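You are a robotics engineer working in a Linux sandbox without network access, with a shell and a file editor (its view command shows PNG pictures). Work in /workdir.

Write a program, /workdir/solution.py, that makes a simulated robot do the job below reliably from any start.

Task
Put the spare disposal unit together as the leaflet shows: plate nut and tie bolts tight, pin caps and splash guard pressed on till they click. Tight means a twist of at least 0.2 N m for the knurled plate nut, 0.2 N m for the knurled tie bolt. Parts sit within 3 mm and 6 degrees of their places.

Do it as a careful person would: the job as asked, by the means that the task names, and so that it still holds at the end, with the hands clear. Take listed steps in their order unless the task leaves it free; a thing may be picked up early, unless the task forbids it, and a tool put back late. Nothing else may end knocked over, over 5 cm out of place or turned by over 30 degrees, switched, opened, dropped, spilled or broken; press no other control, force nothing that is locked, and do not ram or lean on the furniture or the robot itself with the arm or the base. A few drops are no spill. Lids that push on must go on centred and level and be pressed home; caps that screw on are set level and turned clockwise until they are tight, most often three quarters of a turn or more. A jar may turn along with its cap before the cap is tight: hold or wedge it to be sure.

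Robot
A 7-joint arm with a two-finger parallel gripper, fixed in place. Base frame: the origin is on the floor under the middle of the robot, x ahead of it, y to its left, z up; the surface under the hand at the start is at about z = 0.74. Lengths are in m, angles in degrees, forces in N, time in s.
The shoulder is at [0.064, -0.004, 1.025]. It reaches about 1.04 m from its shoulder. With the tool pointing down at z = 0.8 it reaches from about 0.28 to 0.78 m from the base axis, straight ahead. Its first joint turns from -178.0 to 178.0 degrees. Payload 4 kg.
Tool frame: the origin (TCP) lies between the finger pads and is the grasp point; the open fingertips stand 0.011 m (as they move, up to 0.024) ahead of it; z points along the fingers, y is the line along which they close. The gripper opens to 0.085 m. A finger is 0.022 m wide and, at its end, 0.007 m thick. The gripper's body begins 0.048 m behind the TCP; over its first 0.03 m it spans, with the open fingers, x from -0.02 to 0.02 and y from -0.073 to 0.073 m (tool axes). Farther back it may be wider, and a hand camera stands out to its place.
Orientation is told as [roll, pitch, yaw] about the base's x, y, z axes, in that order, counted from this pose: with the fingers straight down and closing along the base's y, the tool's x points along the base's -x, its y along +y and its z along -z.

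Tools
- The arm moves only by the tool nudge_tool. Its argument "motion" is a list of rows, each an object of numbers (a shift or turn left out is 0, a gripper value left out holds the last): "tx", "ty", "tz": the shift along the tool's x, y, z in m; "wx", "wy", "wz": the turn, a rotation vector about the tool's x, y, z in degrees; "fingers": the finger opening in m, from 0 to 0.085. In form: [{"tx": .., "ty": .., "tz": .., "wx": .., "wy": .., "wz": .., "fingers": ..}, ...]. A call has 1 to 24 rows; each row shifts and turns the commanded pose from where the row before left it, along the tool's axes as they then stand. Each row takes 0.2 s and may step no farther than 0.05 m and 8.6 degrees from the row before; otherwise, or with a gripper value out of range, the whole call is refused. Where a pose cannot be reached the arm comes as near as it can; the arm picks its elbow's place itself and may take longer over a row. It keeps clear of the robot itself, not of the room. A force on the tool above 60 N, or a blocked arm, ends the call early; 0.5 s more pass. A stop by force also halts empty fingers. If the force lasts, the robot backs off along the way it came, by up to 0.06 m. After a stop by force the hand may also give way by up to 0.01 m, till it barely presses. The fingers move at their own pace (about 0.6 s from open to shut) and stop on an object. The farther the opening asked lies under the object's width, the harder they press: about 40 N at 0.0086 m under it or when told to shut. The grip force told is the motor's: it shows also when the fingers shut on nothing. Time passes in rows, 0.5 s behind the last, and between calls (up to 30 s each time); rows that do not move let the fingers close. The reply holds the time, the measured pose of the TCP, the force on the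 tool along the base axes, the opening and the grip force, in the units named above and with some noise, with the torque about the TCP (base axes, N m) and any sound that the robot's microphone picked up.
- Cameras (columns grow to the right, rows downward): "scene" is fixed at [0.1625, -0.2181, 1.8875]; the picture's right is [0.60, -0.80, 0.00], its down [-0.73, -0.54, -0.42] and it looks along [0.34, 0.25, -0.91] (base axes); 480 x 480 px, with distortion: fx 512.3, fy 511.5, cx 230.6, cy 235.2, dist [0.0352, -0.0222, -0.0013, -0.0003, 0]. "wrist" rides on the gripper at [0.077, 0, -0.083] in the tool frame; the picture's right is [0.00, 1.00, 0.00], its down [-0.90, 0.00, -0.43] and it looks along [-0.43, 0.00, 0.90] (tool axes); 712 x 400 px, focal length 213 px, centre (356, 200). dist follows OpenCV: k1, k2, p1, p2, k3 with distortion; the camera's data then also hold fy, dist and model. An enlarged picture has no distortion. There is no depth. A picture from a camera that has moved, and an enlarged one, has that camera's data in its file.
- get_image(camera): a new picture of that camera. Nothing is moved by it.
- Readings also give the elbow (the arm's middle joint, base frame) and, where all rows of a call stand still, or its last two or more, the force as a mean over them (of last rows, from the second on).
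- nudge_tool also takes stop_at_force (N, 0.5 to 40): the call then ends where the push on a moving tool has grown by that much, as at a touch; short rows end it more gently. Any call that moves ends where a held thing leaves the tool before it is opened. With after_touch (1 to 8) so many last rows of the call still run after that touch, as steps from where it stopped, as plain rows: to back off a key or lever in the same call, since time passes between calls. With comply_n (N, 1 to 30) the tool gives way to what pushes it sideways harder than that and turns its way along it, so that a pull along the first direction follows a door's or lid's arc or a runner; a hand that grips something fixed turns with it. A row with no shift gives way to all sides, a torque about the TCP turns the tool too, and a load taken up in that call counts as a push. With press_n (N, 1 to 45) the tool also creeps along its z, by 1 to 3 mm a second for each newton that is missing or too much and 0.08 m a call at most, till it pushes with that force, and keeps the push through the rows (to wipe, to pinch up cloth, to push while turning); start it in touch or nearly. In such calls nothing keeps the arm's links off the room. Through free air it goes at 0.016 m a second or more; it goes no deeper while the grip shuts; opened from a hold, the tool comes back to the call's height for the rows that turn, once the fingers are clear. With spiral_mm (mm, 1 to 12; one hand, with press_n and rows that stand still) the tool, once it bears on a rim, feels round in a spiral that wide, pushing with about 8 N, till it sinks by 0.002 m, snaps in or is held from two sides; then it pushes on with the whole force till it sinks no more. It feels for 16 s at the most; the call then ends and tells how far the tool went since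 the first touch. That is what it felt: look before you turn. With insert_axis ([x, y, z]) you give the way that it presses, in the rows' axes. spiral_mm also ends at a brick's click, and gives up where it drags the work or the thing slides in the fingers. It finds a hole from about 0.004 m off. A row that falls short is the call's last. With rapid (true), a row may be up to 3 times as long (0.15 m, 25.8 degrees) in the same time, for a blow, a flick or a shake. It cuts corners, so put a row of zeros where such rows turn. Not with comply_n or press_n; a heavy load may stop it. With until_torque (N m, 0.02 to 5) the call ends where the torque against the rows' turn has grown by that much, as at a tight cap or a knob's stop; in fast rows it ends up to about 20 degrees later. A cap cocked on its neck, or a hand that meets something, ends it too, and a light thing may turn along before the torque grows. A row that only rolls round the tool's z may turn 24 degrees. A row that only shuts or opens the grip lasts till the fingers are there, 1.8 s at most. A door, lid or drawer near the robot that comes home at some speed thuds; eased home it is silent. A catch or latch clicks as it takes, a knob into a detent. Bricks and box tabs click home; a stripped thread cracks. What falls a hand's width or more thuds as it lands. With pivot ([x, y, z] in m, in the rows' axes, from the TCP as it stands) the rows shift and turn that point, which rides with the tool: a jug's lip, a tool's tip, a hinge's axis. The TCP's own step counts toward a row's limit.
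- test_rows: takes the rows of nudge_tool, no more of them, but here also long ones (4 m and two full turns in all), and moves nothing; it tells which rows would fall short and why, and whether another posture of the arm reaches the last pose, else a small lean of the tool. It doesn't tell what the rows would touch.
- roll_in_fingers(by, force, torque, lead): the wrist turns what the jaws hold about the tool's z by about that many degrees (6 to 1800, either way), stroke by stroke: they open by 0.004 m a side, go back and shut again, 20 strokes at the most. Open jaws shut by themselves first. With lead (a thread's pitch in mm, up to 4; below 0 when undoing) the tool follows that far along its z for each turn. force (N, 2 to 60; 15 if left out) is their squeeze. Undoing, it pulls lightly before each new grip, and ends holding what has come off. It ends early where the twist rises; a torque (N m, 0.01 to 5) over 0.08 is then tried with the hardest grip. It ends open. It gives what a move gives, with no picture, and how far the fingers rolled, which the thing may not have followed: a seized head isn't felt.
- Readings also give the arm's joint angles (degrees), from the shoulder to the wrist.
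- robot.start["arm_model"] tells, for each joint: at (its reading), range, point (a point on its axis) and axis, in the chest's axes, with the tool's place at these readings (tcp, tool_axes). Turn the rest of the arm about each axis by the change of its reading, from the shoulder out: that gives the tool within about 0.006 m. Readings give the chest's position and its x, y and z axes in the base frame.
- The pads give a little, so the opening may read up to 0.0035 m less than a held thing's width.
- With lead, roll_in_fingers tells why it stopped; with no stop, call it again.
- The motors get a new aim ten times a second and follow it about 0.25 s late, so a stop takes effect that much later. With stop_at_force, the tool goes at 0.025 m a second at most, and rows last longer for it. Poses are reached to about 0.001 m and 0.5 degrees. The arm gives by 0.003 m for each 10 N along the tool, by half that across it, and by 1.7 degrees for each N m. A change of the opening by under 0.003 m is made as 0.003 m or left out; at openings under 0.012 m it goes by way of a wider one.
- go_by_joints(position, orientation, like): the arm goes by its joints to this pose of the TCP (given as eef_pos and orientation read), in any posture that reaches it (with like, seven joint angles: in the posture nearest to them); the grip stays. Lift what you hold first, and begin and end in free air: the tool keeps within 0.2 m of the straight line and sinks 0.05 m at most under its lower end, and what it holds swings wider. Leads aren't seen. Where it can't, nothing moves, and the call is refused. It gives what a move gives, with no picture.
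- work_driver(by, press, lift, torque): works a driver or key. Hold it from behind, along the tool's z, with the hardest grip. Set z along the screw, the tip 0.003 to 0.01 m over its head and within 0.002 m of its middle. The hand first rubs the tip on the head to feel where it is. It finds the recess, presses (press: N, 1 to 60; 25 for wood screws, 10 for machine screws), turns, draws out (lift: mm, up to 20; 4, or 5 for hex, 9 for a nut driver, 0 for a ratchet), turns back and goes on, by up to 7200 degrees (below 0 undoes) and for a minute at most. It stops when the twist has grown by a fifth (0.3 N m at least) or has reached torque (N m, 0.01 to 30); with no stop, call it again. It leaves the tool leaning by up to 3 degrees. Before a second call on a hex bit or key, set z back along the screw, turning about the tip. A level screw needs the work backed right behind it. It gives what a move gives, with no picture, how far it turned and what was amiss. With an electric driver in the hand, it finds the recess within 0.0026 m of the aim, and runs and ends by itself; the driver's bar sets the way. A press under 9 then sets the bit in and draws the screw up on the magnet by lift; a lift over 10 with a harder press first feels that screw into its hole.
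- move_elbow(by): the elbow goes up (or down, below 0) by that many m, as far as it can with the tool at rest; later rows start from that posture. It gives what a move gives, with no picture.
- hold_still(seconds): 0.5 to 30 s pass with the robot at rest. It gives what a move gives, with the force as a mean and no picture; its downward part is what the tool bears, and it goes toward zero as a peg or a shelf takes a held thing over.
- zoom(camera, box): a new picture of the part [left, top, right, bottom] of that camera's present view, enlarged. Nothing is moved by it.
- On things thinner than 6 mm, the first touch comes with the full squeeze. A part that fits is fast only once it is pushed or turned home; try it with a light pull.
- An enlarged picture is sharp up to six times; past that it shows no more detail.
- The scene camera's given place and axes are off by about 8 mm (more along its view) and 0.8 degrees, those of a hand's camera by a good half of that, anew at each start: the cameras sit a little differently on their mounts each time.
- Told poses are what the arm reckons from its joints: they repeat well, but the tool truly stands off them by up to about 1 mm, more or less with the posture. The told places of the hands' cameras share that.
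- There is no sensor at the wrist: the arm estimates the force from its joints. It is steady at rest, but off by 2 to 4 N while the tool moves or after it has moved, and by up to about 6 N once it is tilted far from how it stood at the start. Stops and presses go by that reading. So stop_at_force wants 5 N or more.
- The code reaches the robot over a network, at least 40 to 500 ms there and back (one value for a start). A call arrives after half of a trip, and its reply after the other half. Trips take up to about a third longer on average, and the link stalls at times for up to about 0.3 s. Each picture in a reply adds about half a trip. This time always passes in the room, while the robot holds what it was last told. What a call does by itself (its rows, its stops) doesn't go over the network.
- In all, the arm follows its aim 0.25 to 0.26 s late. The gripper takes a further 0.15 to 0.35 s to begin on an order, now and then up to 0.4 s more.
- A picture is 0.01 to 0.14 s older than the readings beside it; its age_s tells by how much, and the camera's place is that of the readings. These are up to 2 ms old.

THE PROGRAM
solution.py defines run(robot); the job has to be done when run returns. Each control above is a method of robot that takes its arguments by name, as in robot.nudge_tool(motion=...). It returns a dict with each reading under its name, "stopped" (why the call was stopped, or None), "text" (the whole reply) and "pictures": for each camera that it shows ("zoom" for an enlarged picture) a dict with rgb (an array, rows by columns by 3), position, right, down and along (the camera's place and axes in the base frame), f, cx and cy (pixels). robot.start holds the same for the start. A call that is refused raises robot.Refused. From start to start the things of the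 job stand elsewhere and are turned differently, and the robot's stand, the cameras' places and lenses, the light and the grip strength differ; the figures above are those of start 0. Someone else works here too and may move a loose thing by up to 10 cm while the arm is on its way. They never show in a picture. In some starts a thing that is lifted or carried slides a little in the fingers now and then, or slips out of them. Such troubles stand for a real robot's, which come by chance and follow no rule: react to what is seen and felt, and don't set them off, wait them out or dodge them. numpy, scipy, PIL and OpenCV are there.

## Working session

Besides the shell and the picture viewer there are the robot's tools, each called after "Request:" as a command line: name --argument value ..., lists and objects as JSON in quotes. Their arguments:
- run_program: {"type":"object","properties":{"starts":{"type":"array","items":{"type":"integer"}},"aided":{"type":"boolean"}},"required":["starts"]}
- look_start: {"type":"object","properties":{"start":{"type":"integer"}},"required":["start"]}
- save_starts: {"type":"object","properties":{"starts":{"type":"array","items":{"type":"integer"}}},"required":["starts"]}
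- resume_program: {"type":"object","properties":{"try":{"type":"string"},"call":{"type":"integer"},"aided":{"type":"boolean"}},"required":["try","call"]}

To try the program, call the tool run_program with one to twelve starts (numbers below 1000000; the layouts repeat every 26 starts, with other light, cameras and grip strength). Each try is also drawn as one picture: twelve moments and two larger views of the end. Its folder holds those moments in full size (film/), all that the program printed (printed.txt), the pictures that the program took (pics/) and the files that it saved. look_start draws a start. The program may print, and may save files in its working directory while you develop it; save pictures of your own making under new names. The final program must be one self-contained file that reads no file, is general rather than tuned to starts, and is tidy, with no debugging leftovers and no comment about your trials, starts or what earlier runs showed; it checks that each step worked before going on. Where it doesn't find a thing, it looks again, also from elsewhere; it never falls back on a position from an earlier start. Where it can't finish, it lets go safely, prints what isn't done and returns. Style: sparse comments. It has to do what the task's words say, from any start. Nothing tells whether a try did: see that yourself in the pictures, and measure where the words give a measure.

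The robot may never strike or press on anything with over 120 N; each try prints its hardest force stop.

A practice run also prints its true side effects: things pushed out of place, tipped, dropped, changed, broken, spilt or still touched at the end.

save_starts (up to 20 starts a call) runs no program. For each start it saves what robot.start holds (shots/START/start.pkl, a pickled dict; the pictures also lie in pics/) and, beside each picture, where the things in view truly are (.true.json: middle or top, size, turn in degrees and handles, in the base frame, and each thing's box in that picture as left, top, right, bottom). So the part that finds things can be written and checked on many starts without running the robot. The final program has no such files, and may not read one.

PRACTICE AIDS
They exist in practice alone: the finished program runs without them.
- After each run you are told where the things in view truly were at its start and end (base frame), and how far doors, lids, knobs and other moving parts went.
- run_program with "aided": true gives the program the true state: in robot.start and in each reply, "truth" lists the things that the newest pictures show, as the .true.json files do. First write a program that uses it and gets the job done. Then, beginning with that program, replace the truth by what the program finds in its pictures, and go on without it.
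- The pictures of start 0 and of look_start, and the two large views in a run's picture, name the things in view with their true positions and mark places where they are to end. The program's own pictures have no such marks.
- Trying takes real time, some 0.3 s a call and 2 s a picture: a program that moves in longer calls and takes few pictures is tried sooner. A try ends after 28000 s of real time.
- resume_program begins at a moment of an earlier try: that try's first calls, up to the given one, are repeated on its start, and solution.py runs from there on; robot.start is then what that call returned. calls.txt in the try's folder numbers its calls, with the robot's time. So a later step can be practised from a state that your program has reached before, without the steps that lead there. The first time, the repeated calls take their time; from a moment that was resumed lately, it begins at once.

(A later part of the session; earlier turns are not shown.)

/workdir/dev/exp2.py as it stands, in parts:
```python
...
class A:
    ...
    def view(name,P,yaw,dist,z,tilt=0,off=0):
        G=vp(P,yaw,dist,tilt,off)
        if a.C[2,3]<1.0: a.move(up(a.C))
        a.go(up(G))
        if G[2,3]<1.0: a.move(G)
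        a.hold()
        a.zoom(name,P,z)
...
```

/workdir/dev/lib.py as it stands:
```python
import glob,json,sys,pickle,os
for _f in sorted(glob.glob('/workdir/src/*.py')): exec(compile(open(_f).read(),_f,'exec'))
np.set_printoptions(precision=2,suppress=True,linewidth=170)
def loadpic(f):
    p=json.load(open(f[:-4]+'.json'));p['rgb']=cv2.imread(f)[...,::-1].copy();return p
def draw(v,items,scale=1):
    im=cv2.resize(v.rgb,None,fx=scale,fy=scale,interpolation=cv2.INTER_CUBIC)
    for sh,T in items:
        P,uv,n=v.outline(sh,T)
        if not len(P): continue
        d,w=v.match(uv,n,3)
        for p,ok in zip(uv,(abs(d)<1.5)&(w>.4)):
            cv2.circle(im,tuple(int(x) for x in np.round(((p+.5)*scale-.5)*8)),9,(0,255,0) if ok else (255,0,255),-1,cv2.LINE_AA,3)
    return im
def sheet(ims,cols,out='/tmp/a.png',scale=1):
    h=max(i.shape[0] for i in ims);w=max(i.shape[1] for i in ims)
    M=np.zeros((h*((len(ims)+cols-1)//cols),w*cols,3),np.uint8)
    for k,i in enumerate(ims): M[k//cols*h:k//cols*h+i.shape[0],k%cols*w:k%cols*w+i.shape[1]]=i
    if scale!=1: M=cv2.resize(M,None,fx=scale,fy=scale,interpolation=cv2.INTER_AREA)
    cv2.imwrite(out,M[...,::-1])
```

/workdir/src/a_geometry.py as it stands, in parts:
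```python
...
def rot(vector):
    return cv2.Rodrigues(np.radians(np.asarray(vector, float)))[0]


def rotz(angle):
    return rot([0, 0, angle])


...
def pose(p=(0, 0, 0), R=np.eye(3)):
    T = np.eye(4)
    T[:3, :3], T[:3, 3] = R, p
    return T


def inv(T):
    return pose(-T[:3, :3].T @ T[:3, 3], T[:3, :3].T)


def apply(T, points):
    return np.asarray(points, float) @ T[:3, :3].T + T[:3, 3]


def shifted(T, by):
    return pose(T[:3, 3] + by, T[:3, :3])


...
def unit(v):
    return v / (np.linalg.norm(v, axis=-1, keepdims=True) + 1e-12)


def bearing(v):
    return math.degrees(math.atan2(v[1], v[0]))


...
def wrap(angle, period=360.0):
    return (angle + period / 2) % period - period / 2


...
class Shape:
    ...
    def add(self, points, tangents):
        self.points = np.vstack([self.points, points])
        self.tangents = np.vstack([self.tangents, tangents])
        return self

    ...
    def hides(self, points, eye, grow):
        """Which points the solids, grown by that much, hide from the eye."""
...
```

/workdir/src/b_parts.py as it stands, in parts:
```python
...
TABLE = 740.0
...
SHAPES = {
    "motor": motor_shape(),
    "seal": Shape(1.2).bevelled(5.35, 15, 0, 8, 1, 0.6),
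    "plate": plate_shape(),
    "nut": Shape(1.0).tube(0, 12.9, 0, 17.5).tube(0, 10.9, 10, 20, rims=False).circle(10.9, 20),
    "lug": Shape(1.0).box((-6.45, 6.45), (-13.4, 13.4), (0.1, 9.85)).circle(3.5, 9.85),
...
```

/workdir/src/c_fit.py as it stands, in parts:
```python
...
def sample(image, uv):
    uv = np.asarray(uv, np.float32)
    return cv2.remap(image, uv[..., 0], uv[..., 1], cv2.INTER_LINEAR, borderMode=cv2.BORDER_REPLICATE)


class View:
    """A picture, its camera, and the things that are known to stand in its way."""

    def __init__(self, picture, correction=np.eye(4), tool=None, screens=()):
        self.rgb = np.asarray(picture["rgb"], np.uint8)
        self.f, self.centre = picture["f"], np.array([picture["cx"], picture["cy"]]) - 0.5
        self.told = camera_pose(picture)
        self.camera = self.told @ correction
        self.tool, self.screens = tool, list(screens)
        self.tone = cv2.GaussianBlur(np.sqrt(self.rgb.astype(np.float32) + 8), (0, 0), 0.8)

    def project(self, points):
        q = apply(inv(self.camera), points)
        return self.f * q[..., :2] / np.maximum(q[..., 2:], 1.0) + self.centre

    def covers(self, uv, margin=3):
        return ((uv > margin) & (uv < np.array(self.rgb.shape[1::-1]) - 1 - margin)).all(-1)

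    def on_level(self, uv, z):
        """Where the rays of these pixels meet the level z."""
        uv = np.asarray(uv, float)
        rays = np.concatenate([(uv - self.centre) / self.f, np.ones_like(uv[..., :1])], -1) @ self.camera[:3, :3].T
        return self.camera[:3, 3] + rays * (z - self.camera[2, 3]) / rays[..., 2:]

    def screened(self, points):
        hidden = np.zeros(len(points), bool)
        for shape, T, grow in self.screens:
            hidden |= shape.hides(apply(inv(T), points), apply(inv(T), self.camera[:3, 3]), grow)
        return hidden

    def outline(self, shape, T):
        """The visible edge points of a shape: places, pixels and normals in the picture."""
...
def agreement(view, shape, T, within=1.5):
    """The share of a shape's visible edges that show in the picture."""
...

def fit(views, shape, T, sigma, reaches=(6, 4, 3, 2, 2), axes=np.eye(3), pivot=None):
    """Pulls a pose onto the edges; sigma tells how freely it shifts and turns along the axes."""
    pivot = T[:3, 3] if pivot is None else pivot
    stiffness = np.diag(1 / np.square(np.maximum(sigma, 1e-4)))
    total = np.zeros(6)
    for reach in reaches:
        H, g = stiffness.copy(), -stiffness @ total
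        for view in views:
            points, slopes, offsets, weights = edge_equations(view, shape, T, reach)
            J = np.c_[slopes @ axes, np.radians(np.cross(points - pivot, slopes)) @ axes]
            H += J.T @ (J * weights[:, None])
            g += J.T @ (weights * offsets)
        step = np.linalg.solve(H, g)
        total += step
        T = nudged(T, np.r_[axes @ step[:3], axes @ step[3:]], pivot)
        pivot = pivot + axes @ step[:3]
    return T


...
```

Request:
run_program --starts '[0,1,2,3,5,8,12,14,18,19]' --aided true

```text
start 0: the program ran to its end; ended at 16 s after 14 calls; force stops 0; side effects: none; picture: runs/007_start0/film.png
truly, at the start (base frame, m): shaft seal middle [0.337, 0.489, 0.744], turned 115.0 degrees; turning plate middle [0.603, 0.298, 0.751], turned -171.0 degrees; swivel lug middle [0.382, 0.075, 0.745], turned -40.0 degrees; swivel lug middle [0.354, 0.37, 0.745], turned -10.0 degrees; slotted ring middle [0.451, 0.419, 0.757], turned 179.0 degrees; green gasket middle [0.605, 0.46, 0.755], turned -100.0 degrees; black hopper middle [0.637, -0.054, 0.783], turned -172.0 degrees; mounting ring middle [0.435, -0.316, 0.744], turned -5.0 degrees; knurled plate nut middle [0.691, 0.164, 0.75], turned 135.0 degrees; splash guard middle [0.613, -0.303, 0.748], turned 148.0 degrees; red pin cap middle [0.486, 0.315, 0.745], turned -180.0 degrees; red pin cap middle [0.43, 0.537, 0.745], turned 90.0 degrees; knurled tie bolt middle [0.506, -0.093, 0.748], turned 137.0 degrees; knurled tie bolt middle [0.525, -0.03, 0.748], turned -25.0 degrees; knurled tie bolt middle [0.432, -0.198, 0.748], turned -140.0 degrees; disposal unit motor middle [0.511, 0.145, 0.802], turned -90.0 degrees
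truly, at the end (base frame, m): shaft seal middle [0.337, 0.489, 0.744], turned 115.0 degrees; turning plate middle [0.603, 0.298, 0.751], turned -171.0 degrees; swivel lug middle [0.382, 0.075, 0.745], turned -40.0 degrees; swivel lug middle [0.354, 0.37, 0.745], turned -10.0 degrees; slotted ring middle [0.451, 0.419, 0.757], turned 179.0 degrees; green gasket middle [0.605, 0.46, 0.755], turned -100.0 degrees; black hopper middle [0.637, -0.054, 0.783], turned -172.0 degrees; mounting ring middle [0.435, -0.316, 0.744], turned -5.0 degrees; knurled plate nut middle [0.691, 0.164, 0.75], turned 135.0 degrees; splash guard middle [0.613, -0.303, 0.748], turned 148.0 degrees; red pin cap middle [0.486, 0.315, 0.745], turned -180.0 degrees; red pin cap middle [0.43, 0.537, 0.745], turned 90.0 degrees; knurled tie bolt middle [0.506, -0.093, 0.748], turned 137.0 degrees; knurled tie bolt middle [0.525, -0.03, 0.748], turned -25.0 degrees; knurled tie bolt middle [0.432, -0.198, 0.748], turned -140.0 degrees

start 1: the program ran to its end; ended at 15 s after 14 calls; force stops 0; side effects: none; picture: runs/007_start1/film.png
truly, at the start (base frame, m): shaft seal middle [0.449, 0.476, 0.744], turned -37.0 degrees; turning plate middle [0.394, 0.194, 0.751], turned -95.0 degrees; swivel lug middle [0.542, 0.46, 0.745], turned 152.0 degrees; swivel lug middle [0.649, -0.037, 0.745], turned 61.0 degrees; slotted ring middle [0.446, 0.32, 0.757], turned -84.0 degrees; green gasket middle [0.596, 0.312, 0.755], turned -93.0 degrees; black hopper middle [0.726, -0.176, 0.783], turned 87.0 degrees; mounting ring middle [0.4, -0.436, 0.744], turned 5.0 degrees; knurled plate nut middle [0.46, 0.415, 0.75], turned 53.0 degrees; splash guard middle [0.624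, -0.433, 0.748], turned -151.0 degrees; red pin cap middle [0.519, 0.416, 0.745], turned -114.0 degrees; red pin cap middle [0.339, 0.273, 0.745], turned -29.0 degrees; knurled tie bolt middle [0.453, -0.298, 0.748], turned -79.0 degrees; knurled tie bolt middle [0.309, -0.278, 0.748], turned 2.0 degrees; knurled tie bolt middle [0.424, -0.489, 0.752], turned 13.0 degrees; bolt block middle [0.38, -0.2, 0.76], turned -90.0 degrees
truly, at the end (base frame, m): shaft seal middle [0.449, 0.476, 0.744], turned -37.0 degrees; turning plate middle [0.394, 0.194, 0.751], turned -95.0 degrees; swivel lug middle [0.542, 0.46, 0.745], turned 152.0 degrees; swivel lug middle [0.649, -0.037, 0.745], turned 61.0 degrees; slotted ring middle [0.446, 0.32, 0.757], turned -84.0 degrees; green gasket middle [0.596, 0.312, 0.755], turned -93.0 degrees; black hopper middle [0.726, -0.176, 0.783], turned 87.0 degrees; mounting ring middle [0.4, -0.436, 0.744], turned 5.0 degrees; knurled plate nut middle [0.46, 0.415, 0.75], turned 53.0 degrees; splash guard middle [0.624, -0.433, 0.748], turned -151.0 degrees; red pin cap middle [0.519, 0.416, 0.745], turned -114.0 degrees; red pin cap middle [0.339, 0.273, 0.745], turned -29.0 degrees; knurled tie bolt middle [0.453, -0.298, 0.748], turned -79.0 degrees; knurled tie bolt middle [0.309, -0.278, 0.748], turned 2.0 degrees; knurled tie bolt middle [0.424, -0.489, 0.752], turned 13.0 degrees

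start 2: the program ran to its end; ended at 16 s after 14 calls; force stops 0; side effects: none; picture: runs/007_start2/film.png
truly, at the start (base frame, m): shaft seal middle [0.5, 0.37, 0.744], turned -166.0 degrees; turning plate middle [0.602, 0.393, 0.751], turned 68.0 degrees; swivel lug middle [0.497, 0.51, 0.745], turned 12.0 degrees; swivel lug middle [0.57, 0.294, 0.745], turned 169.0 degrees; slotted ring middle [0.612, 0.589, 0.757], turned -117.0 degrees; green gasket middle [0.76, 0.44, 0.755], turned -90.0 degrees; black hopper middle [0.887, -0.046, 0.783], turned 59.0 degrees; mounting ring middle [0.552, -0.266, 0.744], turned -3.0 degrees; knurled plate nut middle [0.66, 0.023, 0.75], turned 74.0 degrees; splash guard middle [0.691, -0.313, 0.748], turned -16.0 degrees; red pin cap middle [0.519, 0.116, 0.745], turned -44.0 degrees; red pin cap middle [0.516, 0.424, 0.745], turned -106.0 degrees; knurled tie bolt middle [0.675, -0.049, 0.748], turned 65.0 degrees; knurled tie bolt middle [0.509, 0.261, 0.748], turned -166.0 degrees; knurled tie bolt middle [0.702, -0.187, 0.748], turned 43.0 degrees; bolt block middle [0.53, -0.05, 0.76], turned -90.0 degrees
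truly, at the end (base frame, m): shaft seal middle [0.5, 0.37, 0.744], turned -166.0 degrees; turning plate middle [0.602, 0.393, 0.751], turned 68.0 degrees; swivel lug middle [0.497, 0.51, 0.745], turned 12.0 degrees; swivel lug middle [0.57, 0.294, 0.745], turned 169.0 degrees; slotted ring middle [0.612, 0.589, 0.757], turned -117.0 degrees; green gasket middle [0.76, 0.44, 0.755], turned -90.0 degrees; black hopper middle [0.887, -0.046, 0.783], turned 59.0 degrees; mounting ring middle [0.552, -0.266, 0.744], turned -3.0 degrees; knurled plate nut middle [0.66, 0.023, 0.75], turned 74.0 degrees; splash guard middle [0.691, -0.313, 0.748], turned -16.0 degrees; red pin cap middle [0.519, 0.116, 0.745], turned -44.0 degrees; red pin cap middle [0.516, 0.424, 0.745], turned -106.0 degrees; knurled tie bolt middle [0.675, -0.049, 0.748], turned 65.0 degrees; knurled tie bolt middle [0.509, 0.261, 0.748], turned -166.0 degrees; knurled tie bolt middle [0.702, -0.187, 0.748], turned 43.0 degrees

start 3: the program ran to its end; ended at 17 s after 14 calls; force stops 0; side effects: none; picture: runs/007_start3/film.png
truly, at the start (base frame, m): shaft seal middle [0.577, 0.346, 0.744], turned -47.0 degrees; turning plate middle [0.47, -0.026, 0.751], turned -93.0 degrees; swivel lug middle [0.565, 0.158, 0.745], turned 39.0 degrees; swivel lug middle [0.468, 0.055, 0.745], turned -116.0 degrees; slotted ring middle [0.466, 0.431, 0.757], turned -84.0 degrees; green gasket middle [0.692, 0.334, 0.755], turned -78.0 degrees; black hopper middle [0.698, -0.222, 0.783], turned -94.0 degrees; mounting ring middle [0.589, -0.401, 0.744], turned -89.0 degrees; knurled plate nut middle [0.427, 0.186, 0.75], turned -135.0 degrees; splash guard middle [0.802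, -0.39, 0.748], turned -97.0 degrees; red pin cap middle [0.662, 0.122, 0.745], turned 44.0 degrees; red pin cap middle [0.548, 0.269, 0.745], turned 19.0 degrees; knurled tie bolt middle [0.465, -0.386, 0.748], turned -66.0 degrees; knurled tie bolt middle [0.578, -0.142, 0.748], turned -117.0 degrees; knurled tie bolt middle [0.555, -0.2, 0.748], turned 162.0 degrees; bolt block middle [0.51, -0.21, 0.76], turned -107.0 degrees
truly, at the end (base frame, m): shaft seal middle [0.577, 0.346, 0.744], turned -47.0 degrees; turning plate middle [0.47, -0.026, 0.751], turned -93.0 degrees; swivel lug middle [0.565, 0.158, 0.745], turned 39.0 degrees; swivel lug middle [0.468, 0.055, 0.745], turned -116.0 degrees; slotted ring middle [0.466, 0.431, 0.757], turned -84.0 degrees; green gasket middle [0.692, 0.334, 0.755], turned -78.0 degrees; black hopper middle [0.698, -0.222, 0.783], turned -94.0 degrees; mounting ring middle [0.589, -0.401, 0.744], turned -89.0 degrees; knurled plate nut middle [0.427, 0.186, 0.75], turned -135.0 degrees; splash guard middle [0.802, -0.39, 0.748], turned -97.0 degrees; red pin cap middle [0.662, 0.122, 0.745], turned 44.0 degrees; red pin cap middle [0.548, 0.269, 0.745], turned 19.0 degrees; knurled tie bolt middle [0.465, -0.386, 0.748], turned -66.0 degrees; knurled tie bolt middle [0.578, -0.142, 0.748], turned -117.0 degrees; knurled tie bolt middle [0.555, -0.2, 0.748], turned 162.0 degrees

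start 5: the program ran to its end; ended at 20 s after 14 calls; force stops 0; side effects: none; picture: runs/007_start5/film.png
truly, at the start (base frame, m): shaft seal middle [0.627, -0.398, 0.744], turned 68.0 degrees; turning plate middle [0.708, -0.002, 0.751], turned -29.0 degrees; swivel lug middle [0.5, -0.212, 0.745], turned 144.0 degrees; swivel lug middle [0.794, -0.076, 0.745], turned 73.0 degrees; slotted ring middle [0.566, -0.097, 0.757], turned -21.0 degrees; green gasket middle [0.765, -0.195, 0.755], turned -133.0 degrees; black hopper middle [0.451, -0.582, 0.783], turned 135.0 degrees; mounting ring middle [0.088, -0.578, 0.744], turned -147.0 degrees; knurled plate nut middle [0.636, -0.26, 0.75], turned -65.0 degrees; splash guard middle [0.171, -0.707, 0.748], turned -84.0 degrees; red pin cap middle [0.37, -0.277, 0.745], turned -57.0 degrees; red pin cap middle [0.589, -0.214, 0.745], turned -53.0 degrees; knurled tie bolt middle [0.225, -0.371, 0.748], turned -38.0 degrees; knurled tie bolt middle [0.412, -0.75, 0.748], turned 71.0 degrees; knurled tie bolt middle [0.24, -0.627, 0.748], turned -149.0 degrees; disposal unit motor middle [0.499, -0.365, 0.802], turned -135.0 degrees
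truly, at the end (base frame, m): shaft seal middle [0.627, -0.398, 0.744], turned 68.0 degrees; turning plate middle [0.708, -0.002, 0.751], turned -29.0 degrees; swivel lug middle [0.5, -0.212, 0.745], turned 144.0 degrees; swivel lug middle [0.794, -0.076, 0.745], turned 73.0 degrees; slotted ring middle [0.566, -0.097, 0.757], turned -21.0 degrees; green gasket middle [0.765, -0.195, 0.755], turned -133.0 degrees; black hopper middle [0.451, -0.582, 0.783], turned 135.0 degrees; mounting ring middle [0.088, -0.578, 0.744], turned -147.0 degrees; knurled plate nut middle [0.636, -0.26, 0.75], turned -65.0 degrees; splash guard middle [0.171, -0.707, 0.748], turned -84.0 degrees; red pin cap middle [0.37, -0.277, 0.745], turned -57.0 degrees; red pin cap middle [0.589, -0.214, 0.745], turned -53.0 degrees; knurled tie bolt middle [0.225, -0.371, 0.748], turned -38.0 degrees; knurled tie bolt middle [0.412, -0.75, 0.748], turned 71.0 degrees; knurled tie bolt middle [0.24, -0.627, 0.748], turned -149.0 degrees

start 8: the program ran to its end; ended at 18 s after 14 calls; force stops 0; side effects: none; picture: runs/007_start8/film.png
truly, at the start (base frame, m): shaft seal middle [0.43, 0.168, 0.744], turned 108.0 degrees; turning plate middle [0.503, 0.264, 0.751], turned -111.0 degrees; swivel lug middle [0.431, 0.014, 0.745], turned 97.0 degrees; swivel lug middle [0.561, 0.568, 0.745], turned -136.0 degrees; slotted ring middle [0.471, 0.417, 0.757], turned -139.0 degrees; green gasket middle [0.647, 0.355, 0.755], turned -97.0 degrees; black hopper middle [0.768, -0.009, 0.783], turned 96.0 degrees; mounting ring middle [0.52, -0.363, 0.744], turned -53.0 degrees; knurled plate nut middle [0.655, 0.231, 0.75], turned 34.0 degrees; splash guard middle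 [0.777, -0.229, 0.748], turned -175.0 degrees; red pin cap middle [0.403, 0.295, 0.745], turned 70.0 degrees; red pin cap middle [0.421, 0.067, 0.745], turned 10.0 degrees; knurled tie bolt middle [0.598, -0.065, 0.748], turned -107.0 degrees; knurled tie bolt middle [0.642, -0.197, 0.748], turned -54.0 degrees; knurled tie bolt middle [0.476, -0.159, 0.748], turned 164.0 degrees; disposal unit motor middle [0.561, 0.095, 0.802], turned -90.0 degrees
truly, at the end (base frame, m): swivel lug middle [0.431, 0.014, 0.745], turned 97.0 degrees; swivel lug middle [0.561, 0.568, 0.745], turned -136.0 degrees; slotted ring middle [0.471, 0.417, 0.757], turned -139.0 degrees; black hopper middle [0.768, -0.009, 0.783], turned 96.0 degrees; mounting ring middle [0.52, -0.363, 0.744], turned -53.0 degrees; knurled tie bolt middle [0.598, -0.065, 0.748], turned -107.0 degrees; knurled tie bolt middle [0.642, -0.197, 0.748], turned -54.0 degrees; knurled tie bolt middle [0.476, -0.159, 0.748], turned 164.0 degrees

start 12: the program ran to its end; ended at 16 s after 14 calls; force stops 0; side effects: none; picture: runs/007_start12/film.png
truly, at the start (base frame, m): shaft seal middle [0.371, -0.054, 0.744], turned -93.0 degrees; turning plate middle [0.403, 0.069, 0.751], turned 177.0 degrees; swivel lug middle [0.441, 0.212, 0.745], turned -55.0 degrees; swivel lug middle [0.382, 0.328, 0.745], turned -110.0 degrees; slotted ring middle [0.465, 0.453, 0.757], turned -79.0 degrees; green gasket middle [0.62, 0.342, 0.755], turned -82.0 degrees; black hopper middle [0.576, -0.092, 0.783], turned -179.0 degrees; mounting ring middle [0.434, -0.292, 0.744], turned -98.0 degrees; knurled plate nut middle [0.498, 0.339, 0.75], turned 117.0 degrees; splash guard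 middle [0.781, -0.249, 0.748], turned 2.0 degrees; red pin cap middle [0.682, 0.181, 0.745], turned -76.0 degrees; red pin cap middle [0.597, 0.516, 0.745], turned 64.0 degrees; knurled tie bolt middle [0.553, -0.251, 0.748], turned -8.0 degrees; knurled tie bolt middle [0.428, -0.307, 0.752], turned 135.0 degrees; knurled tie bolt middle [0.749, -0.042, 0.748], turned 177.0 degrees; disposal unit motor middle [0.561, 0.095, 0.802], turned -90.0 degrees
truly, at the end (base frame, m): shaft seal middle [0.371, -0.054, 0.744], turned -93.0 degrees; turning plate middle [0.403, 0.069, 0.751], turned 177.0 degrees; swivel lug middle [0.441, 0.212, 0.745], turned -55.0 degrees; swivel lug middle [0.382, 0.328, 0.745], turned -110.0 degrees; slotted ring middle [0.465, 0.453, 0.757], turned -79.0 degrees; green gasket middle [0.62, 0.342, 0.755], turned -82.0 degrees; black hopper middle [0.576, -0.092, 0.783], turned -179.0 degrees; mounting ring middle [0.434, -0.292, 0.744], turned -98.0 degrees; knurled plate nut middle [0.498, 0.339, 0.75], turned 117.0 degrees; splash guard middle [0.781, -0.249, 0.748], turned 2.0 degrees; red pin cap middle [0.682, 0.181, 0.745], turned -76.0 degrees; red pin cap middle [0.597, 0.516, 0.745], turned 64.0 degrees; knurled tie bolt middle [0.553, -0.251, 0.748], turned -8.0 degrees; knurled tie bolt middle [0.428, -0.307, 0.752], turned 135.0 degrees; knurled tie bolt middle [0.749, -0.042, 0.748], turned 177.0 degrees

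start 14: the program ran to its end; ended at 14 s after 14 calls; force stops 0; side effects: none; picture: runs/007_start14/film.png
truly, at the start (base frame, m): shaft seal middle [0.264, 0.336, 0.744], turned 141.0 degrees; turning plate middle [0.2, 0.455, 0.751], turned -106.0 degrees; swivel lug middle [0.473, 0.239, 0.745], turned -123.0 degrees; swivel lug middle [0.002, 0.67, 0.745], turned -81.0 degrees; slotted ring middle [0.104, 0.593, 0.757], turned -51.0 degrees; green gasket middle [0.284, 0.626, 0.755], turned -30.0 degrees; black hopper middle [0.672, 0.369, 0.783], turned 22.0 degrees; mounting ring middle [0.589, 0.026, 0.744], turned -27.0 degrees; knurled plate nut middle [0.164, 0.356, 0.75], turned -86.0 degrees; splash guard middle [0.743, 0.093, 0.748], turned -152.0 degrees; red pin cap middle [-0.043, 0.571, 0.745], turned 26.0 degrees; red pin cap middle [0.085, 0.483, 0.745], turned 143.0 degrees; knurled tie bolt middle [0.492, 0.491, 0.748], turned 64.0 degrees; knurled tie bolt middle [0.588, 0.159, 0.748], turned -127.0 degrees; knurled tie bolt middle [0.527, 0.084, 0.748], turned 122.0 degrees
truly, at the end (base frame, m): turning plate middle [0.2, 0.455, 0.751], turned -106.0 degrees; swivel lug middle [0.473, 0.239, 0.745], turned -123.0 degrees; swivel lug middle [0.002, 0.67, 0.745], turned -81.0 degrees; slotted ring middle [0.104, 0.593, 0.757], turned -51.0 degrees; green gasket middle [0.284, 0.626, 0.755], turned -30.0 degrees; black hopper middle [0.672, 0.369, 0.783], turned 22.0 degrees; mounting ring middle [0.589, 0.026, 0.744], turned -27.0 degrees; knurled plate nut middle [0.164, 0.356, 0.75], turned -86.0 degrees; splash guard middle [0.743, 0.093, 0.748], turned -152.0 degrees; red pin cap middle [-0.043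, 0.571, 0.745], turned 26.0 degrees; red pin cap middle [0.085, 0.483, 0.745], turned 143.0 degrees; knurled tie bolt middle [0.492, 0.491, 0.748], turned 64.0 degrees; knurled tie bolt middle [0.588, 0.159, 0.748], turned -127.0 degrees; knurled tie bolt middle [0.527, 0.084, 0.748], turned 122.0 degrees

start 18: the program ran to its end; ended at 17 s after 14 calls; force stops 0; side effects: none; picture: runs/007_start18/film.png
truly, at the start (base frame, m): shaft seal middle [0.023, 0.618, 0.744], turned 44.0 degrees; turning plate middle [0.21, 0.427, 0.751], turned 82.0 degrees; swivel lug middle [0.404, 0.621, 0.745], turned 50.0 degrees; swivel lug middle [0.144, 0.577, 0.745], turned 96.0 degrees; slotted ring middle [0.001, 0.753, 0.757], turned -151.0 degrees; green gasket middle [0.178, 0.807, 0.755], turned -36.0 degrees; black hopper middle [0.494, 0.398, 0.783], turned 139.0 degrees; mounting ring middle [0.597, 0.187, 0.744], turned -78.0 degrees; knurled plate nut middle [0.251, 0.62, 0.75], turned 136.0 degrees; splash guard middle [0.751, 0.327, 0.748], turned 177.0 degrees; red pin cap middle [0.191, 0.603, 0.745], turned 148.0 degrees; red pin cap middle [0.072, 0.61, 0.745], turned -143.0 degrees; knurled tie bolt middle [0.474, 0.147, 0.748], turned -127.0 degrees; knurled tie bolt middle [0.535, 0.197, 0.752], turned -101.0 degrees; knurled tie bolt middle [0.314, 0.314, 0.748], turned -152.0 degrees
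truly, at the end (base frame, m): shaft seal middle [0.023, 0.618, 0.744], turned 44.0 degrees; turning plate middle [0.21, 0.427, 0.751], turned 82.0 degrees; swivel lug middle [0.404, 0.621, 0.745], turned 50.0 degrees; swivel lug middle [0.144, 0.577, 0.745], turned 96.0 degrees; slotted ring middle [0.001, 0.753, 0.757], turned -151.0 degrees; green gasket middle [0.178, 0.807, 0.755], turned -36.0 degrees; black hopper middle [0.494, 0.398, 0.783], turned 139.0 degrees; mounting ring middle [0.597, 0.187, 0.744], turned -78.0 degrees; knurled plate nut middle [0.251, 0.62, 0.75], turned 136.0 degrees; splash guard middle [0.751, 0.327, 0.748], turned 177.0 degrees; red pin cap middle [0.191, 0.603, 0.745], turned 148.0 degrees; red pin cap middle [0.072, 0.61, 0.745], turned -143.0 degrees; knurled tie bolt middle [0.474, 0.147, 0.748], turned -127.0 degrees; knurled tie bolt middle [0.535, 0.197, 0.752], turned -101.0 degrees; knurled tie bolt middle [0.314, 0.314, 0.748], turned -152.0 degrees

start 19: the program ran to its end; ended at 16 s after 14 calls; force stops 0; side effects: none; picture: runs/007_start19/film.png
truly, at the start (base frame, m): shaft seal middle [0.273, 0.402, 0.744], turned -50.0 degrees; turning plate middle [0.316, 0.494, 0.751], turned -88.0 degrees; swivel lug middle [0.301, 0.661, 0.745], turned 86.0 degrees; swivel lug middle [0.518, 0.418, 0.745], turned 1.0 degrees; slotted ring middle [0.333, 0.796, 0.757], turned 113.0 degrees; green gasket middle [0.503, 0.63, 0.755], turned -93.0 degrees; black hopper middle [0.588, 0.115, 0.783], turned -9.0 degrees; mounting ring middle [0.346, -0.056, 0.744], turned 111.0 degrees; knurled plate nut middle [0.575, 0.283, 0.75], turned -109.0 degrees; splash guard middle [0.517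, -0.07, 0.748], turned 170.0 degrees; red pin cap middle [0.234, 0.691, 0.745], turned -36.0 degrees; red pin cap middle [0.366, 0.643, 0.745], turned -102.0 degrees; knurled tie bolt middle [0.353, 0.144, 0.748], turned 150.0 degrees; knurled tie bolt middle [0.421, 0.464, 0.748], turned -100.0 degrees; knurled tie bolt middle [0.236, -0.019, 0.748], turned -17.0 degrees; disposal unit motor middle [0.411, 0.345, 0.802], turned -90.0 degrees
truly, at the end (base frame, m): shaft seal middle [0.273, 0.402, 0.744], turned -50.0 degrees; turning plate middle [0.316, 0.494, 0.751], turned -88.0 degrees; swivel lug middle [0.301, 0.661, 0.745], turned 86.0 degrees; swivel lug middle [0.518, 0.418, 0.745], turned 1.0 degrees; slotted ring middle [0.333, 0.796, 0.757], turned 113.0 degrees; green gasket middle [0.503, 0.63, 0.755], turned -93.0 degrees; black hopper middle [0.588, 0.115, 0.783], turned -9.0 degrees; mounting ring middle [0.346, -0.056, 0.744], turned 111.0 degrees; knurled plate nut middle [0.575, 0.283, 0.75], turned -109.0 degrees; splash guard middle [0.517, -0.07, 0.748], turned 170.0 degrees; red pin cap middle [0.234, 0.691, 0.745], turned -36.0 degrees; red pin cap middle [0.366, 0.643, 0.745], turned -102.0 degrees; knurled tie bolt middle [0.353, 0.144, 0.748], turned 150.0 degrees; knurled tie bolt middle [0.421, 0.464, 0.748], turned -100.0 degrees; knurled tie bolt middle [0.236, -0.019, 0.748], turned -17.0 degrees
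```

```bash
cd /workdir; python3 - <<'E'
s=open('src/c_fit.py').read()
s=s.replace('''class View:
''','''def edge_field(tone):
    """Doubled edge direction at each pixel, of unit length where the edge is crisp."""
    gx, gy = (cv2.Sobel(tone, cv2.CV_32F, *order, scale=1 / 8) for order in ((1, 0), (0, 1)))
    xx, yy, xy = (gx * gx).sum(2), (gy * gy).sum(2), (gx * gy).sum(2)
    return np.dstack([xx - yy, 2 * xy]) / (xx + yy + 0.2 ** 2)[..., None]


def doubled(normals):
    return np.c_[normals[:, 0] ** 2 - normals[:, 1] ** 2, 2 * normals[:, 0] * normals[:, 1]]


class View:
''')
s=s.replace('''(0, 0), 0.8)
''','''(0, 0), 0.8)
        self.field = edge_field(self.tone)
''')
s=s.replace('''def fit(views''','''def scan(view, shape, poses, span, step, plane=np.eye(3)[:2]):
    """The best of these poses, each tried at shifts of up to span in that plane."""
    steps = np.arange(-round(span / step), round(span / step) + 1) * step
    shifts = np.array(list(itertools.product(steps, steps))) @ plane
    best, field = (-1.0, poses[0]), None
    for T in poses:
        points, uv, normals = view.outline(shape, T)
        if len(points) < 16:
            continue
        middle = points.mean(0)
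        if field is None:
            blur = 0.6 * step * view.f / apply(inv(view.camera), middle)[2]
            field = cv2.GaussianBlur(view.field, (0, 0), max(blur, 0.5))
        some = slice(None, None, len(uv) // 250 + 1)
        moved = uv[some] + (view.project(middle + shifts) - view.project(middle))[:, None]
        scores = (sample(field, moved) * doubled(normals[some])).sum((1, 2)) / (moved.shape[1] + 20)
        if scores.max() > best[0]:
            best = scores.max(), shifted(T, shifts[scores.argmax()])
    return best[1]


def fit(views''')
open('src/c_fit.py','w').write(s)
E
cat > src/d_find.py <<'E'
# ---------------------------------------------------------------- finding things on the table

# Hue, saturation and value ranges.
COLOURS = {
    "red": ((-18, 14), (0.5, 1), (0.18, 1)),
    "orange": ((15, 36), (0.68, 1), (0.25, 1)),
    "brass": ((36, 62), (0.66, 1), (0.2, 1)),
    "green": ((105, 175), (0.35, 1), (0.1, 1)),
    "black": ((-90, 270), (0, 1), (0, 0.25)),
    "wood": ((20, 52), (0.25, 0.9), (0.15, 1)),
    "steel": ((-90, 270), (0, 0.5), (0.08, 1)),
}
# Colour, height of the face seen from above, period of the turn, and least share of edges seen.
LOOKS = {
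    "motor": ("steel", 105, 120, 0.4), "hopper": ("black", 54, 120, 0.3), "block": ("wood", 40, 180, 0.4),
    "guard": ("black", 16, 45, 0.4), "gasket": ("green", 5, 0, 0.45), "ring": ("steel", 35, 15, 0.45),
    "mount": ("steel", 9, 0, 0.4), "plate": ("steel", 4, 180, 0.5), "bolt": ("brass", 12, 360, 0.42),
    "nut": ("brass", 14, 0, 0.35), "seal": ("orange", 7, 0, 0.5), "cap": ("red", 8, 0, 0.45),
    "lug": ("steel", 10, 180, 0.5),
}
BOLT_HEAD = np.array([0.0, 0.0, 81.0])
RACK = 12.0


def coloured(rgb, colour):
    hsv = cv2.cvtColor(rgb.astype(np.float32) / 255, cv2.COLOR_RGB2HSV)
    hsv[..., 0] = wrap(hsv[..., 0] - 90) + 90
    low, high = np.array(COLOURS[colour]).T
    return ((hsv >= low) & (hsv <= high)).all(-1)


def body_pixels(view, shape, T):
    """Pixels spread over what is seen of a shape."""
    _, uv, _ = view.outline(shape, T)
    if len(uv) < 12:
        return uv[:0]
    grid = np.array(list(itertools.product(*np.linspace(uv.min(0), uv.max(0), 28).T)))
    eye = apply(inv(T), view.camera[:3, 3])
    rays = unit(np.c_[(grid - view.centre) / view.f, np.ones(len(grid))] @ (inv(T) @ view.camera)[:3, :3].T)
    depth = np.linalg.norm(eye - shape.points.mean(0))
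    return grid[shape.hides(eye + 3 * depth * rays, eye, -0.5) & ~view.screened(apply(T, eye + depth * rays))]


def colour_share(view, kind, T):
    uv = body_pixels(view, SHAPES[kind], T)
    return coloured(sample(view.rgb, uv[None]), LOOKS[kind][0]).mean() if len(uv) > 10 else 0.0


def share_in_view(view, shape, T):
    points = apply(T, shape.points[::3])
    return np.mean(view.covers(view.project(points)) & ~view.screened(points))


def colour_seeds(view, kind):
    colour, height = LOOKS[kind][:2]
    mask = cv2.morphologyEx(coloured(view.rgb, colour).astype(np.uint8), cv2.MORPH_CLOSE, np.ones((3, 3)))
    size = view.f / (view.camera[2, 3] - TABLE) * (5 if kind == "cap" else 9)
    mask = mask.astype(np.float32)
    lumps = cv2.GaussianBlur(mask, (0, 0), 0.8 * size) - cv2.GaussianBlur(mask, (0, 0), 2 * size)
    rows, columns = np.nonzero((lumps == ndimage.maximum_filter(lumps, int(2 * size) + 1)) & (lumps > 0.15))
    order = np.argsort(-lumps[rows, columns])[:8]
    return [(view.on_level([columns[i], rows[i]], TABLE + height)[:2], 0.0) for i in order]


def face_seeds(view, kind, level):
    """Places and turns at which the edges of the kind's upper face show at that level."""
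    shape, height, period = SHAPES[kind], *LOOKS[kind][1:3]
    cell = 0.9 if kind == "lug" else 1.5
    w, h = view.rgb.shape[1::-1]
    corners = view.on_level([[0, 0], [w, 0], [0, h], [w, h]], level + height)[:, :2]
    corners = corners.clip(view.camera[:2, 3] - 480, view.camera[:2, 3] + 480)
    x, y = np.meshgrid(*(np.arange(a, b, cell) for a, b in zip(corners.min(0), corners.max(0) + 200 * cell / 100)))
    uv = view.project(np.dstack([x, y, 0 * x + level + height]))
    finer = cell * view.f / (view.camera[2, 3] - level - height)
    field = edge_field(sample(cv2.GaussianBlur(view.tone, (0, 0), 0.4 * finer), uv)) * view.covers(uv)[..., None]
    field = cv2.GaussianBlur(field, (0, 0), 0.7)
    face = (np.abs(shape.points[:, 2] - height) < 0.7) & (np.abs(shape.tangents[:, 2]) < 0.5)
    half = int(np.linalg.norm(shape.points[face, :2], axis=1).max() / cell) + 2
    best, turns = np.full(x.shape, -1.0, np.float32), np.zeros(x.shape)
    for turn in {"lug": range(0, period, 12), "block": range(0, period, 4)}.get(kind, [0]):
        R = rotz(turn)
        spots = np.round(shape.points[face] @ R.T / cell).astype(int) + half
        kernel = np.zeros((2 * half + 1, 2 * half + 1, 2), np.float32)
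        np.add.at(kernel, (spots[:, 1], spots[:, 0]), -doubled(shape.tangents[face] @ R.T) / face.sum())
        score = sum(cv2.filter2D(field[..., i], -1, kernel[..., i], borderType=cv2.BORDER_CONSTANT) for i in (0, 1))
        turns[score > best] = turn
        best = np.maximum(best, score)
    rows, columns = np.nonzero((best == ndimage.maximum_filter(best, 7)) & (best > 0.15))
    order = np.argsort(-best[rows, columns])[:8 if kind == "lug" else 4]
    return [(np.array([x[i, j], y[i, j]]), turns[i, j]) for i, j in zip(rows[order], columns[order])]


def resting_poses(kind, place, turn, level):
    if kind == "bolt":
        lying = [rotz(a) @ rot([0, 82.6, 0]) for a in range(0, 360, 3)]
        return [pose(np.r_[place, level + 13] - R @ BOLT_HEAD, R) for R in lying]
    period = LOOKS[kind][2]
    turns = turn + np.arange(-6, 7, 2) if kind in ("lug", "block") else np.arange(0, max(period, 1), 3)
    return [pose([*place, level], rotz(a)) for a in turns]


def settle(view, kind, T, loose=1.0):
    """Fits a thing that rests on something level."""
    if kind == "bolt":
        return fit([view], SHAPES[kind], T, [4, 4, 0.5 * loose, 0, 3, 5], axes=rotz(bearing(T[:, 2])),
                   pivot=apply(T, BOLT_HEAD))
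    return fit([view], SHAPES[kind], T, [4, 4, 0.5 * loose, 0, 0, 5 if LOOKS[kind][2] else 0])


def likeness(view, kind, T):
    """How well the picture bears out such a thing at T; at least 1 if it is there."""
    if colour_share(view, kind, T) < 0.4:
        return 0.0
    within = max(1.5, 0.35 * view.f / np.linalg.norm(T[:3, 3] - view.camera[:3, 3]))
    return agreement(view, SHAPES[kind], T, within) / LOOKS[kind][3]


def detect(view, kind):
    """Things of this kind in the picture, as (likeness, pose), best first."""
    found = []
    for level in (TABLE, TABLE + RACK) if kind == "gasket" else (TABLE,):
        by_colour = kind in ("bolt", "nut", "seal", "cap")
        for place, turn in colour_seeds(view, kind) if by_colour else face_seeds(view, kind, level):
            poses = resting_poses(kind, place, turn, level)
            if kind != "bolt" and colour_share(view, kind, poses[0]) < 0.25:
                continue
            T = settle(view, kind, scan(view, SHAPES[kind], poses, 6, 1.2), 6.0)
            seen = share_in_view(view, SHAPES[kind], T)
            if seen > 0.55:
                found.append((likeness(view, kind, T) * (0.7 + 0.3 * seen), T))
    return sorted(found, key=lambda f: -f[0])


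E
cat > dev/t_find.py <<'E'
from lib import *
import time
NAMES={'shaft seal':'seal','turning plate':'plate','swivel lug':'lug','slotted ring':'ring','green gasket':'gasket','black hopper':'hopper','mounting ring':'mount','knurled plate nut':'nut','splash guard':'guard','red pin cap':'cap','knurled tie bolt':'bolt','disposal unit motor':'motor','bolt block':'block'}
def one(d):
    log,mid,truth=pickle.load(open(d+'/log.pkl','rb'))
    V=[View(p) for t,p in log if t=='survey'];out=[d[-10:]]
    for kind in (sys.argv[2].split(',') if len(sys.argv)>2 else LOOKS):
        t0=time.time()
        F=[f for v in V for f in detect(v,kind)]
        tr=[np.array(t['centre'])*1000 for t in truth if NAMES.get(t['name'])==kind]
        mid=lambda T:apply(T,[0,0,44]) if kind=='bolt' else T[:3,3]
        if not tr: tr=[mid(max(F,key=lambda f:f[0])[1])]
        tol=28 if kind in('motor','hopper') else 13
        g=[max([s for s,T in F if np.linalg.norm((mid(T)-c)[:2])<tol],default=0) for c in tr]
        b=max([s for s,T in F if all(np.linalg.norm((mid(T)-c)[:2])>=tol for c in tr)],default=0)
        out.append(f"{kind} {min(g):.2f}/{b:.2f}{'!!' if min(g)<1.05 or b>min(g)-.1 else ''}")
    return ' '.join(out)
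if __name__=='__main__':
    from multiprocessing import Pool
    cv2.setNumThreads(1)
    for r in Pool(2).imap(one,sorted(glob.glob('/workdir/runs/'+sys.argv[1]))): print(r,flush=True)
E
cd dev; time OMP_NUM_THREADS=1 python3 t_find.py '007_*'
```

```text
007_start0 motor 2.20/0.83 hopper 2.98/1.14 block 2.10/1.83 guard 2.37/1.26 gasket 2.14/0.00 ring 1.91/1.20 mount 2.28/1.37 plate 1.93/1.01 bolt 1.66/1.38 nut 2.44/2.37!! seal 1.90/0.00 cap 1.99/0.00 lug 1.86/1.56
007_start1 motor 2.09/0.49 hopper 2.57/0.97 block 1.73/1.42 guard 1.65/1.24 gasket 2.02/0.00 ring 1.66/0.87 mount 2.15/1.27 plate 1.90/0.98 bolt 0.00/1.05!! nut 2.27/2.18!! seal 1.74/0.78 cap 2.00/0.00 lug 0.00/1.53!!
07_start12 motor 2.28/1.03 hopper 3.04/1.30 block 2.31/1.90 guard 2.22/1.29 gasket 2.11/0.00 ring 1.98/1.24 mount 2.41/1.78 plate 1.94/1.14 bolt 1.60/1.28 nut 2.49/2.18 seal 1.93/0.82 cap 1.94/0.00 lug 1.90/1.61
07_start14 motor 2.17/0.77 hopper 2.98/1.19 block 2.11/1.62 guard 2.43/1.26 gasket 2.18/0.00 ring 1.97/1.12 mount 2.39/1.57 plate 1.94/0.95 bolt 0.00/1.56!! nut 0.00/2.02!! seal 1.97/0.53 cap 2.10/0.00 lug 1.91/1.56
07_start18 motor 2.16/0.81 hopper 2.36/1.13 block 1.97/1.80 guard 2.04/1.12 gasket 1.86/1.22 ring 1.63/1.14 mount 2.30/1.30 plate 1.93/0.94 bolt 0.00/1.18!! nut 2.19/1.93 seal 1.75/0.70 cap 2.00/0.00 lug 1.31/1.54!!
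07_start19 motor 1.99/0.81 hopper 2.87/1.19 block 2.10/1.88 guard 1.93/0.95 gasket 1.86/1.09 ring 1.62/1.07 mount 2.00/1.20 plate 1.79/0.92 bolt 0.00/1.06!! nut 2.16/2.17!! seal 1.82/0.00 cap 1.79/0.00 lug 1.71/1.76!!
007_start2 motor 1.49/0.65 hopper 2.47/0.99 block 1.71/1.52 guard 2.00/0.90 gasket 1.91/0.00 ring 1.52/0.84 mount 2.39/1.20 plate 1.86/0.85 bolt 1.35/1.16 nut 0.00/1.62!! seal 1.90/0.60 cap 2.09/0.00 lug 1.85/1.64
007_start3 motor 2.08/0.70 hopper 2.89/1.08 block 2.13/1.61 guard 1.96/0.94 gasket 2.04/0.00 ring 1.65/0.99 mount 2.20/1.20 plate 1.90/0.90 bolt 0.00/0.98!! nut 2.42/1.88 seal 1.80/0.65 cap 2.08/0.00 lug 1.91/1.56
007_start5 motor 2.05/0.81 hopper 2.93/1.27 block 2.14/1.80 guard 2.24/1.07 gasket 2.08/0.00 ring 1.97/1.05 mount 2.37/1.56 plate 1.94/0.99 bolt 0.00/1.08!! nut 2.13/1.76 seal 1.77/0.83 cap 2.08/0.00 lug 1.90/1.51
007_start8 motor 2.18/0.85 hopper 2.82/1.24 block 2.02/1.87 guard 2.07/1.18 gasket 2.03/0.00 ring 1.88/1.05 mount 2.24/1.70 plate 1.88/0.89 bolt 0.00/1.08!! nut 2.49/1.90 seal 1.93/0.57 cap 2.15/0.00 lug 1.89/1.64
real	2m16.202s
user	4m27.700s
sys	0m1.061s
```

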